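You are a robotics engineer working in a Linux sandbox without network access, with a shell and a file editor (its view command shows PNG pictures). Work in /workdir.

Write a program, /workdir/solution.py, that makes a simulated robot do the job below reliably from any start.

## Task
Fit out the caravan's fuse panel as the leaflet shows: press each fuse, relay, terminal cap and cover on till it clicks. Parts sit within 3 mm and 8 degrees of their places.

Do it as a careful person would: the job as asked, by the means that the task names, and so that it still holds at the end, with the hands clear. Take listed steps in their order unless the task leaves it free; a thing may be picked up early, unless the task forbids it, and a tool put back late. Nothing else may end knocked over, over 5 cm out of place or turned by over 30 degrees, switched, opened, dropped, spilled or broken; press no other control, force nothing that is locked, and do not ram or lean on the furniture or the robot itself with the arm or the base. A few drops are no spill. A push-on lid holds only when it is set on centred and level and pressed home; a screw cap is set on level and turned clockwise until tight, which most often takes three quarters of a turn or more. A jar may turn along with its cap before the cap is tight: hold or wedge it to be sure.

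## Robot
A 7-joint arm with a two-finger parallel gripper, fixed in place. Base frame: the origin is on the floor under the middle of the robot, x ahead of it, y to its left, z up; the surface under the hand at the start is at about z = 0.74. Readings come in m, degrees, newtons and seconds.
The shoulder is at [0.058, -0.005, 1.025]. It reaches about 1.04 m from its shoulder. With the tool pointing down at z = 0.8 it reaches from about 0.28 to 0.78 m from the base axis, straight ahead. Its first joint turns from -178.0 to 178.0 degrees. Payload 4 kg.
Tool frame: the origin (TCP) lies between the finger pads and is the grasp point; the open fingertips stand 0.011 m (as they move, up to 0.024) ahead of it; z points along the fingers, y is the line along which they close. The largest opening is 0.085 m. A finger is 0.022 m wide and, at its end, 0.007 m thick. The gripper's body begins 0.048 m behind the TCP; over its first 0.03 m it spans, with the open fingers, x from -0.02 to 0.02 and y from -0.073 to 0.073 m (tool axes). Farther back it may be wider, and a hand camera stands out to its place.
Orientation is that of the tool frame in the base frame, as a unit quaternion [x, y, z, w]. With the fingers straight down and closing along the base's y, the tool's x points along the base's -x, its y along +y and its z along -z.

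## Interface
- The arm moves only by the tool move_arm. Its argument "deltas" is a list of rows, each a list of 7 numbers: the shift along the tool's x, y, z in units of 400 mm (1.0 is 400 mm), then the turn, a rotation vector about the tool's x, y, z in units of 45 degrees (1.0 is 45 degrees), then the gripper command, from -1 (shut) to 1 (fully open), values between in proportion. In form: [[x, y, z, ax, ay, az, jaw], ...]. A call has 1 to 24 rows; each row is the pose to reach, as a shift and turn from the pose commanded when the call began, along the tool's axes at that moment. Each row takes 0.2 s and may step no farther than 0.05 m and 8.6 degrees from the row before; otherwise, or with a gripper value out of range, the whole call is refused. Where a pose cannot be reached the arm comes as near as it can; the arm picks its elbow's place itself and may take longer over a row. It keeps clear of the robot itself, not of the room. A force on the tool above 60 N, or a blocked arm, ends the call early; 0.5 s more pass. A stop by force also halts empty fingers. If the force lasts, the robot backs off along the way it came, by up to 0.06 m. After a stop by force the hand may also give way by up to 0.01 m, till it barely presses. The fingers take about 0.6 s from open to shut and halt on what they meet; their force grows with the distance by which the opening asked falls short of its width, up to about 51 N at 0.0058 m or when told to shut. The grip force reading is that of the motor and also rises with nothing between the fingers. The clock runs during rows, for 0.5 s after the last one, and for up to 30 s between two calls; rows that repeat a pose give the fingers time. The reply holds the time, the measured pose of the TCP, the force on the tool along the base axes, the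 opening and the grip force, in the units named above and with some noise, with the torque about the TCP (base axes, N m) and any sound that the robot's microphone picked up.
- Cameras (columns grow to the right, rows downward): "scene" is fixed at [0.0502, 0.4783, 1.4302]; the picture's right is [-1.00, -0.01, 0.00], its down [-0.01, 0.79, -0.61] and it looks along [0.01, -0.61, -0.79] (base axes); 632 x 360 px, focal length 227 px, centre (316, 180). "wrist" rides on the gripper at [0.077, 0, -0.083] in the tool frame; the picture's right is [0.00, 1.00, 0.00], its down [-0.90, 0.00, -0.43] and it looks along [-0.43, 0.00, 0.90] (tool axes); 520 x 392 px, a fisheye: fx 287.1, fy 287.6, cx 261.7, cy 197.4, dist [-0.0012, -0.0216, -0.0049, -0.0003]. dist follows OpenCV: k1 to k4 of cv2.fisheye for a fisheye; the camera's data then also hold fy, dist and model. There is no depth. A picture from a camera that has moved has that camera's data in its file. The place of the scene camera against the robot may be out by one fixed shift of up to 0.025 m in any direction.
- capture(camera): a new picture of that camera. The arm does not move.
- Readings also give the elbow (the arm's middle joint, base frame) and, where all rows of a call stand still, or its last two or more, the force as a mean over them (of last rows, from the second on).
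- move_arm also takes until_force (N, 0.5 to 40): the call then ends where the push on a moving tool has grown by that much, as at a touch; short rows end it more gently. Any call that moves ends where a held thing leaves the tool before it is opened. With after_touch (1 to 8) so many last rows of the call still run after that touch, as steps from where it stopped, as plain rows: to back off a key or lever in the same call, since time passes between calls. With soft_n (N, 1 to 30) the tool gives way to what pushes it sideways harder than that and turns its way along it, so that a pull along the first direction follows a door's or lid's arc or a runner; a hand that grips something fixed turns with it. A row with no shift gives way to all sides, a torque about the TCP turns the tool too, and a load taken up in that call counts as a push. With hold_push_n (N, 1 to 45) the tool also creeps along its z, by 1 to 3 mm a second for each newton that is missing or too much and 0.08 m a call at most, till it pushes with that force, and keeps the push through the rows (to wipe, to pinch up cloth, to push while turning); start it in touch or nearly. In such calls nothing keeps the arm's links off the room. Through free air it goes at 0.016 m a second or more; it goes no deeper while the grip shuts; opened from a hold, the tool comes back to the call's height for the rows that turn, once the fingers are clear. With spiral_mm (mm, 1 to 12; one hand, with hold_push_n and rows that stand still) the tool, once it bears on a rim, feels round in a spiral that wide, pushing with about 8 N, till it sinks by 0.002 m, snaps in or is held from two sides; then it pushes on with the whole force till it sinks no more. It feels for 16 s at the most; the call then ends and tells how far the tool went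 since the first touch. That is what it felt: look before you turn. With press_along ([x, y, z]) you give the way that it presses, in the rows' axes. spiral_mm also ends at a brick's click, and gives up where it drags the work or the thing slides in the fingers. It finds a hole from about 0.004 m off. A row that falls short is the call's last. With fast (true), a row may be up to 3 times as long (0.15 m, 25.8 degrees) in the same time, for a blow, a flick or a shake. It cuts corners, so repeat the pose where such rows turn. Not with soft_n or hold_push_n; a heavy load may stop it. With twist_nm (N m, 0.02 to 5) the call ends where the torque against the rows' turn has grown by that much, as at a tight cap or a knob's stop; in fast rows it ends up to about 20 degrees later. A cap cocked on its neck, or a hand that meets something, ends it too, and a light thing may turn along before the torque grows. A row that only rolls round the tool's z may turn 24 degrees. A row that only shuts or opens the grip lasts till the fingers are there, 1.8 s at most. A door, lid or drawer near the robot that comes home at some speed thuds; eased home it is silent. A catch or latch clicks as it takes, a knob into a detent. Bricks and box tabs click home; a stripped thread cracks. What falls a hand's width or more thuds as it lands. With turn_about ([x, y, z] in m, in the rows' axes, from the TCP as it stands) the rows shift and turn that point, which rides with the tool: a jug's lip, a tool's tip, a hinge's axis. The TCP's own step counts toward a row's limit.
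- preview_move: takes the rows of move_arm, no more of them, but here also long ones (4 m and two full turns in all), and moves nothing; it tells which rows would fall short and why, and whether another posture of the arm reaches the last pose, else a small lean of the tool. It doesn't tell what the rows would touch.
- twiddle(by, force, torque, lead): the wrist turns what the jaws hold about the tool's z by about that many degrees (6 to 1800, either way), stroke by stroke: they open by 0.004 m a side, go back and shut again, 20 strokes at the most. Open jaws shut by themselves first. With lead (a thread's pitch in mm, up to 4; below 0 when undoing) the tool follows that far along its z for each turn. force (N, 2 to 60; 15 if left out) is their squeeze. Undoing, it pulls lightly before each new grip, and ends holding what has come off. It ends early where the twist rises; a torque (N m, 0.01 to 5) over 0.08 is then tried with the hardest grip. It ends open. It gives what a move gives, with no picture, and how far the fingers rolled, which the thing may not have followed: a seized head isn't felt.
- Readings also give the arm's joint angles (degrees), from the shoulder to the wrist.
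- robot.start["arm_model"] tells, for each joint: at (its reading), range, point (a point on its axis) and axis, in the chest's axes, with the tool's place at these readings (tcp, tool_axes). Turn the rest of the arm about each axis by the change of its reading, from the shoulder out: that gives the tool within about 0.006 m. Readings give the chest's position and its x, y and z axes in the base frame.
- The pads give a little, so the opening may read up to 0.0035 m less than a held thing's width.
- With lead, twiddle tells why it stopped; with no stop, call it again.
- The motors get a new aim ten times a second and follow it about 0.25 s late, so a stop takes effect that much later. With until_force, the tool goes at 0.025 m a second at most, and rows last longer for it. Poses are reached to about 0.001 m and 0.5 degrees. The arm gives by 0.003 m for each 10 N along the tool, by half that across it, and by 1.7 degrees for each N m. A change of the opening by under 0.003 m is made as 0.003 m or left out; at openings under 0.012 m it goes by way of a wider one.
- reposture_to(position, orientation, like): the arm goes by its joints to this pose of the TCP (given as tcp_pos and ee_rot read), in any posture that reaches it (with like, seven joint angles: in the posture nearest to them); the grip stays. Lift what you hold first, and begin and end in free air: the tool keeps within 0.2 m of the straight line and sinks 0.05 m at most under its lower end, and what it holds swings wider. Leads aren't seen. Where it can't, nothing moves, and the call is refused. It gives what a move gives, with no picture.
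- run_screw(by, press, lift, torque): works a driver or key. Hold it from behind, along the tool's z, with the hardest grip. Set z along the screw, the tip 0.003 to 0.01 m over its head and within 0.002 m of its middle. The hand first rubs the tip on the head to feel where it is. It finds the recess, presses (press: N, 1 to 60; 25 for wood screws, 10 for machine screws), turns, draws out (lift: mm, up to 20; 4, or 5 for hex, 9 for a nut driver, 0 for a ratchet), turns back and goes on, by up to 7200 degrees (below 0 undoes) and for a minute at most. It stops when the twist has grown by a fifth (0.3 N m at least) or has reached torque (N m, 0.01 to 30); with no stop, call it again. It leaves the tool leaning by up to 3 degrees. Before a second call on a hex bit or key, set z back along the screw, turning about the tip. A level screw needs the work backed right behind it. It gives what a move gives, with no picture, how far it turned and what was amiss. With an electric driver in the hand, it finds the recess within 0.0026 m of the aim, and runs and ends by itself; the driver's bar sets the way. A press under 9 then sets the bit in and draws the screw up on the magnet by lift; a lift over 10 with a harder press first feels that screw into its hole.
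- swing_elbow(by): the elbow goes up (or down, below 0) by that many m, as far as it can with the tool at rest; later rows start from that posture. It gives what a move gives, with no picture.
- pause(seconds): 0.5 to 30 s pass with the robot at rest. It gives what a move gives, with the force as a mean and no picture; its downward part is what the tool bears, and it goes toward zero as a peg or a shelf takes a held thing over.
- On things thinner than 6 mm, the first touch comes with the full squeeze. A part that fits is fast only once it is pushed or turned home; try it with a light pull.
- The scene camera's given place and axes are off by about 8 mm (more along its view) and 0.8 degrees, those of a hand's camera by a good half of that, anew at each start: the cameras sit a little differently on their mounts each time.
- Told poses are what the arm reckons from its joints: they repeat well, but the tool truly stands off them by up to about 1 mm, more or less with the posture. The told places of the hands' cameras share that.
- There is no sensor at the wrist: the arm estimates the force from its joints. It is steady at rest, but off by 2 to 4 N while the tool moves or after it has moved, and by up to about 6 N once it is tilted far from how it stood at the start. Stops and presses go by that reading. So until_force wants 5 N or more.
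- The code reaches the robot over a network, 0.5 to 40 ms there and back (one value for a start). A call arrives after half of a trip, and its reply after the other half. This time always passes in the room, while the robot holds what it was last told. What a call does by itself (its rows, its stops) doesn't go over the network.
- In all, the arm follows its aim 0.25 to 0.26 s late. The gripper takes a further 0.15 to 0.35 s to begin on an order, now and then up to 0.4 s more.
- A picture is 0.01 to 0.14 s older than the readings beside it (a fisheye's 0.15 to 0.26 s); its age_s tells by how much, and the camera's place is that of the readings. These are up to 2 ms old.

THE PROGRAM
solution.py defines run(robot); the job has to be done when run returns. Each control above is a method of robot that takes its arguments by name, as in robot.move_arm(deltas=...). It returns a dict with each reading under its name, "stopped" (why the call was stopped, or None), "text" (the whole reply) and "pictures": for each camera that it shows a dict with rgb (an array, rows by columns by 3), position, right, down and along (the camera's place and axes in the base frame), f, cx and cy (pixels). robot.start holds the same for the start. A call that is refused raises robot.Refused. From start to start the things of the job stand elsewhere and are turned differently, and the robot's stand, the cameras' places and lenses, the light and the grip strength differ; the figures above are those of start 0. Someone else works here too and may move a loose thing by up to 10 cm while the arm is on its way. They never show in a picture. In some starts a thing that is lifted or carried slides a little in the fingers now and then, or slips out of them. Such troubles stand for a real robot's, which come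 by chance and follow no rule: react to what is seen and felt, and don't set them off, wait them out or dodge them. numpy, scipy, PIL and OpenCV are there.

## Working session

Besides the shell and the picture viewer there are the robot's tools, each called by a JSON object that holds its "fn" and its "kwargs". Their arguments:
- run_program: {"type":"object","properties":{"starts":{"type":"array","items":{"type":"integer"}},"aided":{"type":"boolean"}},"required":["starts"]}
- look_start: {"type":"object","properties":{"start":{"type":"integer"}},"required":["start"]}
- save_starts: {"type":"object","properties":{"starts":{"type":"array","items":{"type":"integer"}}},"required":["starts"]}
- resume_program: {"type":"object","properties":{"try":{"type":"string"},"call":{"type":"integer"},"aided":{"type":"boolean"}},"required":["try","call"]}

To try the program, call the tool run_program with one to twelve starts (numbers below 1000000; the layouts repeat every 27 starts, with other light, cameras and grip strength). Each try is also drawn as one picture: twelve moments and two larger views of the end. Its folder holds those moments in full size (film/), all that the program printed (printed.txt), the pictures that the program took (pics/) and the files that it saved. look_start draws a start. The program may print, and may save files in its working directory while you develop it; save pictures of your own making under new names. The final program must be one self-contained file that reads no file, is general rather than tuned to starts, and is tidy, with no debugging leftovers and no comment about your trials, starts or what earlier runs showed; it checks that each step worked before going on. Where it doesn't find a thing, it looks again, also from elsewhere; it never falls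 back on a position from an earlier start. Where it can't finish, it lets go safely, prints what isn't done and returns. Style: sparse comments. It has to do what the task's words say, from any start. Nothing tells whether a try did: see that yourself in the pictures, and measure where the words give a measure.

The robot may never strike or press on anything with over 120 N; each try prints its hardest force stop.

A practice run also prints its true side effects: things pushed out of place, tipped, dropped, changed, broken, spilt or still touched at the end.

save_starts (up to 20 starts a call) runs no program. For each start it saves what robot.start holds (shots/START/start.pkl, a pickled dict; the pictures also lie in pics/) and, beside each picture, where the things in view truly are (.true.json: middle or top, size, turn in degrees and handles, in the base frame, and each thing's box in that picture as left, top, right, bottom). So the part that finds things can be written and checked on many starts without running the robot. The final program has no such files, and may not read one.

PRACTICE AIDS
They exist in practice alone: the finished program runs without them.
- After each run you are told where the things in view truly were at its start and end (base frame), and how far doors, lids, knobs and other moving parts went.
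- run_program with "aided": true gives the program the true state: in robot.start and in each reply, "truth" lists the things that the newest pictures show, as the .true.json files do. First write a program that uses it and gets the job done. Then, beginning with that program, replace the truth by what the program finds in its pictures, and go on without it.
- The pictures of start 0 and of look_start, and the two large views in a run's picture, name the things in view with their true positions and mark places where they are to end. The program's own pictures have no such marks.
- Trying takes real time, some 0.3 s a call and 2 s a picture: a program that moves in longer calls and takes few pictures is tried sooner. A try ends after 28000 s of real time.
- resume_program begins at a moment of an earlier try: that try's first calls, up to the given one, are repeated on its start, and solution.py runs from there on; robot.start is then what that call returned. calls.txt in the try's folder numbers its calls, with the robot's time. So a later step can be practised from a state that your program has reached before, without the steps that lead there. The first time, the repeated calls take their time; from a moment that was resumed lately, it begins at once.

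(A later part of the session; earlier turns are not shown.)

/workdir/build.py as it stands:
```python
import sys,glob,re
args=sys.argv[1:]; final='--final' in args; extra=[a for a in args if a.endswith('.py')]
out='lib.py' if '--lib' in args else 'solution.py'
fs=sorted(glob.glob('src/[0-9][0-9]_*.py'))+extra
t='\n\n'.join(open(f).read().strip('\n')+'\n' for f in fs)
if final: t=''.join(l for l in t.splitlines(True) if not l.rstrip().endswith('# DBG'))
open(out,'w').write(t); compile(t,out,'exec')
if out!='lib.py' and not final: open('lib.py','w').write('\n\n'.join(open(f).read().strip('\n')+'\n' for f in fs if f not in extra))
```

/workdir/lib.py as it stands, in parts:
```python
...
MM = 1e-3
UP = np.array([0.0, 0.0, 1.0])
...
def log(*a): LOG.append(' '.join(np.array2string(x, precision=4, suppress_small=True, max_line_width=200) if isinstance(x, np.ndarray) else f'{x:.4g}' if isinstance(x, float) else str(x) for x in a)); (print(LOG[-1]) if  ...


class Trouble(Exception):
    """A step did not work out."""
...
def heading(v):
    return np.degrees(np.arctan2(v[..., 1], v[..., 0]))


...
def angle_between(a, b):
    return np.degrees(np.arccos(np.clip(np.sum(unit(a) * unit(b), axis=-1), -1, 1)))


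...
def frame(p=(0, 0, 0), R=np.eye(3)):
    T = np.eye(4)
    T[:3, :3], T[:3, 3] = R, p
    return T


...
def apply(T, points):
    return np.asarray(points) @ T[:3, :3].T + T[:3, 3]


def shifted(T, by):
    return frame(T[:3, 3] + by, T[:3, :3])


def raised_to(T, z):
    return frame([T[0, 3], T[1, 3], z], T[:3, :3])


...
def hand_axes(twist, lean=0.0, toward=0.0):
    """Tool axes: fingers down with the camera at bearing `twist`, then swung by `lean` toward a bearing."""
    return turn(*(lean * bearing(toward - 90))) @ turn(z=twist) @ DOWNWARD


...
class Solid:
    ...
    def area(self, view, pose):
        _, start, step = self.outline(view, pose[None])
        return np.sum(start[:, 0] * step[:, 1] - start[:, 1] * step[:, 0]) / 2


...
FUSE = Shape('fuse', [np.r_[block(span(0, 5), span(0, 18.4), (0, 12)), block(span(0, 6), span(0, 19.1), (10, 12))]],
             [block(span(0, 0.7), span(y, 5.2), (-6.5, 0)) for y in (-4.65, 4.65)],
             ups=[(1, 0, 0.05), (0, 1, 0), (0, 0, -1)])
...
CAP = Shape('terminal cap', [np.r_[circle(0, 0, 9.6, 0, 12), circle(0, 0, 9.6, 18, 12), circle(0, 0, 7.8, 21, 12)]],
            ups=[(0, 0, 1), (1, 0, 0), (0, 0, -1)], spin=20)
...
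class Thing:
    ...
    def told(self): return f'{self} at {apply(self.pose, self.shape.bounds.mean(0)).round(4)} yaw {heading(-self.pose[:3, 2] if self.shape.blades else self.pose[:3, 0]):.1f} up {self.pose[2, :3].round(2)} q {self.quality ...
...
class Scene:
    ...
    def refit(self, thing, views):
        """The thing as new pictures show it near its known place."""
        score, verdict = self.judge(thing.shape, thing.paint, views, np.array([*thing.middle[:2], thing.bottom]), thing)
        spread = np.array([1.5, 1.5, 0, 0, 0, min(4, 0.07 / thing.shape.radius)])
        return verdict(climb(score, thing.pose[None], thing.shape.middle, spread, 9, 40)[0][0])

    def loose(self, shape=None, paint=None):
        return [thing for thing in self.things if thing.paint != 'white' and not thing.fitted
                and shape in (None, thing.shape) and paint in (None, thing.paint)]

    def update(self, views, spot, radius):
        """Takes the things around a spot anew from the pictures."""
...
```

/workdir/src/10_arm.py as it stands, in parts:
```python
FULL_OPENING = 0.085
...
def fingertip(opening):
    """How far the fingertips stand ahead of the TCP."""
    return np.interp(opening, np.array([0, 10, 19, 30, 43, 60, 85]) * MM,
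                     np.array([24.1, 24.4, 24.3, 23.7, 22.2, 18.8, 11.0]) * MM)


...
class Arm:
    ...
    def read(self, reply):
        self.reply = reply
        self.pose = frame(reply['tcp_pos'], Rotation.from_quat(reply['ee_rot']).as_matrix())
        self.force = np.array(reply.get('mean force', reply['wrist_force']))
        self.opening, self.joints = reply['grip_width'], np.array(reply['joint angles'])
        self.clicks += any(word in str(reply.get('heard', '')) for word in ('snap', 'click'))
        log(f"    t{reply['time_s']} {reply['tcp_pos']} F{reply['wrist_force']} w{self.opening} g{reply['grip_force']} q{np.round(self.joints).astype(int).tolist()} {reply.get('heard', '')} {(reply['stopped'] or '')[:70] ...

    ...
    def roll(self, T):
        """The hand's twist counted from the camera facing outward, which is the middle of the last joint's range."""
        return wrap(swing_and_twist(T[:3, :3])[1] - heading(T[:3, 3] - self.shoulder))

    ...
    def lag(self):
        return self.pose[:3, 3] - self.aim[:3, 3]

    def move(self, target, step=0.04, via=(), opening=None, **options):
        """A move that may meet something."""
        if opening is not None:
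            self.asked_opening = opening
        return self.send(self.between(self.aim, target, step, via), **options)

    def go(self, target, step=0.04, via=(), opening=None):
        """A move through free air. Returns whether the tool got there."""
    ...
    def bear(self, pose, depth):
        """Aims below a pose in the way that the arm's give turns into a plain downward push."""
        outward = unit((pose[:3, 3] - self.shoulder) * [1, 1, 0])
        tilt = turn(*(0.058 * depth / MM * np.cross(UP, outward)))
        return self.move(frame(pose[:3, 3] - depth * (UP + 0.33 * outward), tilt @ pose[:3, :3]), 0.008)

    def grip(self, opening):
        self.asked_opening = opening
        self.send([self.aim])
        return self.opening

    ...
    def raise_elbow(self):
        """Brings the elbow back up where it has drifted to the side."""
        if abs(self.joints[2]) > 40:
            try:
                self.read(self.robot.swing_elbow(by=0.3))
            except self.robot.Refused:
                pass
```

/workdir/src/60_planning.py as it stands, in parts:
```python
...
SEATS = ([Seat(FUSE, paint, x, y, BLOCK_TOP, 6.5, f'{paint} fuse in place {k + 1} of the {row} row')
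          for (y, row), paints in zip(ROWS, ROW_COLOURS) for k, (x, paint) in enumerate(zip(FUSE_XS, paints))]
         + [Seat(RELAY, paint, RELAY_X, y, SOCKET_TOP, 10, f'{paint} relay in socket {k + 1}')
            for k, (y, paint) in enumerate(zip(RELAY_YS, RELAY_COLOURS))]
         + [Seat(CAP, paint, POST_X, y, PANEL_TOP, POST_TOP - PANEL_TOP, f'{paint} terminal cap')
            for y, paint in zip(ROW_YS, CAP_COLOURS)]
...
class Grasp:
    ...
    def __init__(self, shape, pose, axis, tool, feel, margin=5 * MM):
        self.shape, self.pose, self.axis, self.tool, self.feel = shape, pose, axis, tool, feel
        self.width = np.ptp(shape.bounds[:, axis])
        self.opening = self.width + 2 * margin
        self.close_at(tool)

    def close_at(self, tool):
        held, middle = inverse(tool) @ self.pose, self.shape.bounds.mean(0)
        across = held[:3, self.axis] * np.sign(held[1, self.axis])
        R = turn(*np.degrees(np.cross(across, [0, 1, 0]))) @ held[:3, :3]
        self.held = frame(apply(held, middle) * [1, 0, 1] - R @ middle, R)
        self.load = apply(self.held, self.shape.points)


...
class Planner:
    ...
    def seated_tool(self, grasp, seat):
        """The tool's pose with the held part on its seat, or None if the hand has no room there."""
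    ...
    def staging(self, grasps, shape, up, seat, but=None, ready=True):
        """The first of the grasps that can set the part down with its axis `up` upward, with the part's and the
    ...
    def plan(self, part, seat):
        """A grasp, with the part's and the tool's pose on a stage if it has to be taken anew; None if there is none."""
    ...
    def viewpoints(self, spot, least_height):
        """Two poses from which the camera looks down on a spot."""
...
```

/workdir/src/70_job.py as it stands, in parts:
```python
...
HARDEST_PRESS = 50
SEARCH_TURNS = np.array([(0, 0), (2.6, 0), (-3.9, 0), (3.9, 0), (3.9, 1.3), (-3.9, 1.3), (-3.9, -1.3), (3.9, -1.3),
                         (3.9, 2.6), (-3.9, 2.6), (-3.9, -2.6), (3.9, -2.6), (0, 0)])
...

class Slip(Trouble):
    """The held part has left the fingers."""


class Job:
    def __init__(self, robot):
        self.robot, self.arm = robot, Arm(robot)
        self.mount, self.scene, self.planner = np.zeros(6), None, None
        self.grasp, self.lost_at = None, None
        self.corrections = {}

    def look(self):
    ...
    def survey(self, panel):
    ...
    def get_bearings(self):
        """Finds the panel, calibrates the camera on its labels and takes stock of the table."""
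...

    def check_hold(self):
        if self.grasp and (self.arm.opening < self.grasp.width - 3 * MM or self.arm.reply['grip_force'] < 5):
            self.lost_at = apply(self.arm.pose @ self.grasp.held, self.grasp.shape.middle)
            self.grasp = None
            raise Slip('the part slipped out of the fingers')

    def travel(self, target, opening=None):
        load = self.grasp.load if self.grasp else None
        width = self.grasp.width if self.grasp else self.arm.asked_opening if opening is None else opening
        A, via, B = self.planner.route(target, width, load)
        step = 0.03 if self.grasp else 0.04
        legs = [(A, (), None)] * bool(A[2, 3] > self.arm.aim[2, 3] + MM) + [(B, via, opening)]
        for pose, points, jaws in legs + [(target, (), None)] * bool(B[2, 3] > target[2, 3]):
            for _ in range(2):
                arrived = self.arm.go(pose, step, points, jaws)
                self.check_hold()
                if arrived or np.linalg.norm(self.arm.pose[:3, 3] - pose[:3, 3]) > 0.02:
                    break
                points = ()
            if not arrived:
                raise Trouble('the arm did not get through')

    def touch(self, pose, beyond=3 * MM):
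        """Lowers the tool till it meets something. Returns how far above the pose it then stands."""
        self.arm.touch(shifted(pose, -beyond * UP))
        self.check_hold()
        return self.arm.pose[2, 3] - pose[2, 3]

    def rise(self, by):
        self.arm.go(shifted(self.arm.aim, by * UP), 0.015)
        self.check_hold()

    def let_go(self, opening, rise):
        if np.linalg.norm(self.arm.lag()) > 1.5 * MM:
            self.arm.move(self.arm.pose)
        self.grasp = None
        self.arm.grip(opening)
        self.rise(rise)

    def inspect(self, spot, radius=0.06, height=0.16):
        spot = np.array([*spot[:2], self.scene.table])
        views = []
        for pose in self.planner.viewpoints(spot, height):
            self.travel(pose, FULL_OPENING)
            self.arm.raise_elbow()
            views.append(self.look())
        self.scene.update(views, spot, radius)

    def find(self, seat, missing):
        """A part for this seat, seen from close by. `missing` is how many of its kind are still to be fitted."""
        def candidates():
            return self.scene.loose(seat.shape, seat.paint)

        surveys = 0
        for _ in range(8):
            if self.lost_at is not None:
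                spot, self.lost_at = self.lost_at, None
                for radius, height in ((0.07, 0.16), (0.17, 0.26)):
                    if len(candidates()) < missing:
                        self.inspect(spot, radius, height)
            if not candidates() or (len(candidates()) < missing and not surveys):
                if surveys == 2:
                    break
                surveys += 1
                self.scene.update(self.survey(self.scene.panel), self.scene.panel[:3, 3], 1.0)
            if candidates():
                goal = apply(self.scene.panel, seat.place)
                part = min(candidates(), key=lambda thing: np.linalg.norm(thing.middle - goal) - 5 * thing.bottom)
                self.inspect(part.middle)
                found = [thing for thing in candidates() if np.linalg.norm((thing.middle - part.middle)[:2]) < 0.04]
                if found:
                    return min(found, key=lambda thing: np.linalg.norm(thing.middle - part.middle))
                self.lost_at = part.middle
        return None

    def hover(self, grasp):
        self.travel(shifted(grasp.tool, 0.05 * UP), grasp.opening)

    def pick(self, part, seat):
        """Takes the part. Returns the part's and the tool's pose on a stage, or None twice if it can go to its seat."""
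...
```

```bash
cd /workdir && python3 - <<'E'
p='src/70_job.py'; t=open(p).read()
a=t.index("SEARCH_TURNS ="); b=t.index("class Slip")
t=t[:a].rstrip('\n')+'''


def search_path(width, *first):
    """Small steps in the panel's axes: through some first points, then to and fro over a wider area."""
    sweeps = [(way * side * width, y) for y, way in ((1.3, 1), (-1.3, -1), (2.6, 1), (-2.6, -1)) for side in (1, -1)]
    turns = np.array([(0, 0), *first, *sweeps])
    steps = [np.linspace(a, b, round(np.linalg.norm(b - a) / 1.3) + 1)[1:] for a, b in zip(turns, turns[1:])]
    return np.concatenate([turns[:1], *steps]) @ np.eye(2, 3) * MM


BLADE_SEARCH = search_path(3.9, (2.6, 0), (-3.9, 0), (3.9, 0))
HOOD_SEARCH = search_path(5.2, (0, -1.3), (0, 1.3), (0, 0), (2.6, 0), (-7.8, 0), (7.8, 0))


'''+t[b:]
t=t.replace("""        self.corrections = {}
""","")
a=t.index("    def check_hold(self):"); b=t.index("    def travel(")
t=t[:a]+'''    def check_hold(self):
        arm = self.arm
        if self.grasp and ('left the tool' in (arm.reply['stopped'] or '') or arm.reply['grip_force'] < 5
                           or arm.opening < self.grasp.least_width):
            self.lost_at = apply(arm.pose @ self.grasp.held, self.grasp.shape.middle)
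            self.grasp = None
            raise Slip('the part slipped out of the fingers')

'''+t[b:]
a=t.index("    def inspect(self")
t=t[:a]+'''    def inspect(self, spot, radius=0.06, height=0.16):
        spot = np.array([*spot[:2], self.scene.table])
        views = []
        for pose in self.planner.viewpoints(spot, height):
            self.travel(pose, FULL_OPENING)
            self.arm.raise_elbow()
            views.append(self.look())
        self.scene.update(views, spot, radius)

    def find(self, seat, missing):
        """A part for this seat, seen from close by. `missing` is how many of its kind are still to be fitted."""
        def candidates():
            return self.scene.loose(seat.shape, seat.paint)

        def nearest(spot, within=np.inf):
            distances = [np.linalg.norm((thing.middle - spot)[:2]) for thing in candidates()]
            return candidates()[np.argmin(distances)] if min(distances, default=within) < within else None

        surveys = 0
        for _ in range(8):
            if self.lost_at is not None:
                spot, self.lost_at = self.lost_at, None
                self.inspect(spot, 0.07)
                if nearest(spot, 0.04):
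                    return nearest(spot)
                if len(candidates()) < missing:
                    self.inspect(spot, 0.17, 0.26)
            elif not candidates() or (len(candidates()) < missing and not surveys):
                if surveys == 2:
                    break
                surveys += 1
                self.scene.update(self.survey(self.scene.panel), self.scene.panel[:3, 3], 1.0)
            else:
                self.lost_at = nearest(apply(self.scene.panel, seat.place)).middle
        return None

    def hover(self, grasp):
        self.travel(shifted(grasp.tool, 0.012 * UP - 0.045 * grasp.tool[:3, 2]), grasp.opening)

    def pick(self, part, seat):
        """Takes the part. Returns the part's and the tool's pose on a stage, or None twice if it can go to its seat."""
        first = self.planner.plan(part, seat)
        if first is None:
            raise Trouble('the fingers have no room beside it')
        self.hover(first[0])
        seen = self.scene.refit(part, [self.look()])
        log('   refit', seen.told(), 'moved', (seen.middle - part.middle) / MM)  # DBG
        if seen.quality < 0.4 or np.linalg.norm(seen.middle - part.middle) > 0.008:
            raise Trouble('it does not lie where it was expected')
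        if seen.quality > 0.4:
            part.pose = seen.pose
        grasp, stage, put = self.planner.plan(part, seat) or first
        log('  grasp', grasp.shape.name, 'direct' if stage is None else 'to stage', f'cost {grasp.cost:.1f} axis {grasp.axis} lean {angle_between(grasp.tool[:3, 2], -UP):.0f} roll {self.arm.roll(grasp.tool):.0f}', grasp.tool[:3, 3], grasp.opening, grasp.feel)  # DBG
        self.planner.failed.append(grasp.tool)
        if np.abs(grasp.tool - first[0].tool).max() > 0.1 or grasp.opening != first[0].opening:
            self.hover(grasp)
        self.arm.go(shifted(grasp.tool, (np.ptp(apply(part.pose, part.shape.points)[:, 2]) + 0.006) * UP))
        height = self.touch(grasp.tool, 3 * MM * grasp.feel)
        log('   height at grasp', height / MM)  # DBG
        if height > 2.5 * MM:
            raise Trouble('a finger came down on something')
        grasp.close_at(raised_to(self.arm.pose, grasp.tool[2, 3]) if grasp.feel else self.arm.pose)
        width = self.arm.grip(0 if part.shape.blades else grasp.width - 4.5 * MM)
        if not grasp.least_width < width < grasp.width + 2.5 * MM or self.arm.reply['grip_force'] < 8:
            self.let_go(grasp.opening, 0.03)
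            raise Trouble('the fingers did not close on it squarely')
        self.planner.failed.pop()
        self.scene.things.remove(part)
        self.grasp = grasp
        return stage, put

    def set_down(self, seat, stage, put):
        self.travel(shifted(put, 0.012 * UP))
        height = self.touch(put, 8 * MM)
        log('   set down at height', height / MM)  # DBG
        part = Thing(self.grasp.shape, seat.paint, stage)
        self.scene.things.append(part)
        self.lost_at = part.middle
        self.let_go(self.grasp.opening, 0.03)
        return part

    def put_back(self, seat):
        """Sets the held part down on the free table."""
        shape = self.grasp.shape
        for up, ready in [(up, ready) for ready in (shape is seat.shape, False) for up in shape.ups]:
            upward = self.grasp.held[:3, :3] @ up
            if abs(upward[1]) < 0.2 and -29 < np.degrees(np.arctan2(upward[0], -upward[2])) < 69:
                found = self.planner.staging([self.grasp], shape, up, seat, ready=ready)
                if found:
                    return self.set_down(seat, *found[1:])
        raise Trouble('there is no place to set it down')

    def feel_for_socket(self, seat, home):
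        """Slides the part over its socket under a light push, till blades are caught or a hood has sunk on."""
        for offset in (BLADE_SEARCH if seat.shape.blades else HOOD_SEARCH) @ self.scene.panel[:3, :3].T:
            wanted = raised_to(shifted(home, offset), self.arm.pose[2, 3])
            self.arm.bear(wanted, 1.8 * MM)
            self.check_hold()
            log('     slide', (offset @ self.scene.panel[:3, :3] / MM).round(1), ((self.arm.pose - home)[:3, 3] @ self.scene.panel[:3, :3] / MM).round(1))  # DBG
            if (np.linalg.norm((self.arm.pose - wanted)[:2, 3]) > 2.3 * MM if seat.shape.blades
                    else self.arm.pose[2, 3] < home[2, 3] + 3.2 * MM):
                return shifted(home, (0.9 * self.arm.pose + 0.1 * wanted - home)[:3, 3] * [1, 1, 0])
        raise Trouble('its socket was not felt')

    def press(self, home, down_to):
        """Pushes straight down, a little harder each time, till it clicks or the tool is that near to `home`."""
        clicks, z = self.arm.clicks, self.arm.pose[2, 3] - 3 * MM
        for _ in range(22):
            z -= 2.5 * MM
            self.arm.bear(raised_to(home, self.arm.pose[2, 3]), self.arm.pose[2, 3] - z)
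            self.check_hold()
            off = (self.arm.pose - home)[:3, 3]
            log('     press', (off @ self.scene.panel[:3, :3] / MM).round(1), self.arm.force)  # DBG
            if (self.arm.clicks > clicks or off[2] < down_to or np.linalg.norm(off[:2]) > 3 * MM
                    or self.arm.force[2] > HARDEST_PRESS or self.arm.reply['stopped']):
                break
        self.arm.move(raised_to(home, self.arm.pose[2, 3]), 0.008)
        return off[2]

    def insert(self, seat):
        """Pushes the held part into its socket and lets go."""
        home = self.planner.seated_tool(self.grasp, seat)
        if home is None:
            raise Trouble('the hand has no room at the seat')
        self.travel(shifted(home, (seat.mouth + 0.012) * UP))
        self.look(); log('   held', self.grasp.held.round(5).tolist())  # DBG
        height = self.touch(home, 0)
        log('   touched', (height - seat.mouth) / MM, 'over the mouth', ((self.arm.pose - home)[:3, 3] @ self.scene.panel[:3, :3] / MM).round(1))  # DBG
        if height > seat.mouth + 4 * MM or (seat.shape is FUSE and height < 2.8 * MM):
            raise Trouble('it does not sit in the fingers as planned')
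        home = self.feel_for_socket(seat, home)
        if self.press(home, 3 * MM if seat.shape is FUSE else -2 * MM) > seat.mouth - 2 * MM:
            raise Trouble('it did not go into its socket')
        self.let_go(self.grasp.width + 8 * MM, seat.shape.core[1, 2] + 0.012)

    def press_home(self, seat):
        """Presses on the part's top with shut fingers. Returns how far above its seat it then stands."""
        top = apply(self.scene.panel, seat.place + seat.shape.core[1, 2] * UP)
        home = frame(top + fingertip(0) * UP, hand_axes(heading(self.scene.panel[:3, 0])))
        self.travel(shifted(home, (seat.mouth + 0.008 if seat.shape is not CAP else 0.015) * UP), 0)
        height = self.touch(home)
        log('   top felt', height / MM)  # DBG
        if -1.5 * MM < height < seat.mouth + 0.5 * MM:
            height = self.press(home, -2 * MM)
        self.rise(0.02)
        return height

    def fit(self, seat, missing):
        part = None
        for _ in range(14):
            try:
                if self.grasp:
                    self.put_back(seat)
                part = part or self.find(seat, missing)
                if part is None:
                    return False
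                self.lost_at = part.middle
                stage, put = self.pick(part, seat)
                if stage is not None:
                    part = self.set_down(seat, stage, put)
                    part = part if part.shape is seat.shape else None
                    continue
                clicks = self.arm.clicks
                self.insert(seat)
                part = Thing(seat.shape, seat.paint, self.scene.panel @ frame(seat.place))
                self.scene.things.append(part)
                self.lost_at = part.middle
                height = self.press_home(seat) if self.arm.clicks == clicks else 0
                log('  END', seat.name, 'height', height / MM, 'clicks', self.arm.clicks - clicks)  # DBG
                if self.arm.clicks == clicks and abs(height) > 0.7 * MM:
                    raise Trouble('it did not click')
                part.fitted, self.lost_at = True, None
                return True
            except Trouble as trouble:
                print(f'{seat.name}: {trouble}')
                log('  TROUBLE', seat.name, trouble)  # DBG
                part = None
                self.back_off(0.025)
        return False

    def back_off(self, by):
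        if np.linalg.norm(self.arm.lag()) > 1.5 * MM:
            self.arm.move(self.arm.pose)
        try:
            self.rise(by)
        except Slip:
            pass

    def leave(self, seat):
        """Ends with empty fingers, well above the work."""
        try:
            if self.grasp:
                self.put_back(seat)
        except Trouble:
            if self.grasp:
                self.arm.touch(raised_to(self.arm.pose, self.scene.table))
                self.let_go(self.grasp.opening, 0.03)
        self.back_off(0.1)

    def run(self):
        """Returns the seats that are still empty."""
        self.get_bearings()
        for k, seat in enumerate(SEATS):
            log('SEAT', seat.name, self.arm.reply['time_s'])  # DBG
            missing = sum((other.shape, other.paint) == (seat.shape, seat.paint) for other in SEATS[k:])
            if not self.fit(seat, missing):
                self.leave(seat)
                return SEATS[k:]
        self.leave(SEATS[-1])
        return []


def run(robot):
    try:
        left = Job(robot).run()
        print('Not done: ' + '; '.join(seat.name for seat in left) if left else 'Every part has clicked home.')
    except Trouble as trouble:
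        print(f'Not done: the panel is not fitted out, since {trouble}.')
'''
open(p,'w').write(t)
p='src/60_planning.py'; t=open(p).read()
t=t.replace("""        self.opening = self.width + 2 * margin
""","""        self.least_width = 3 * MM if shape.name == 'lump' else self.width - 2.5 * MM
        self.opening = self.width + 2 * margin
""")
open(p,'w').write(t)
E
python3 build.py; cat > lg.py <<'E'
import sys,glob,re
# summary of a run: python3 lg.py 019 [start] [-v]
a=[x for x in sys.argv[1:] if x[0]!='-']
for d in sorted(glob.glob(f'runs/{a[0]}_start'+(a[1] if len(a)>1 else '*'))):
    L=open(d+'/log.txt').read().splitlines(); n=sum(l.startswith('  END') and not l.endswith('clicks 0') for l in L)
    tl=[l for l in L if re.match(r'    t\d',l)][-1].split()[0]
    print(d,'clicked',n,tl,'|',open(d+'/printed.txt').read().strip().splitlines()[-1][:100])
    for i,l in enumerate(L):
        if 'TROUBLE' in l or (l.startswith('  END') and l.endswith('clicks 0')) or 'missed by' in l or 'grasp lump' in l: print('    ',i+1,l.strip()[:120])
E
```

```text
(no output)
```

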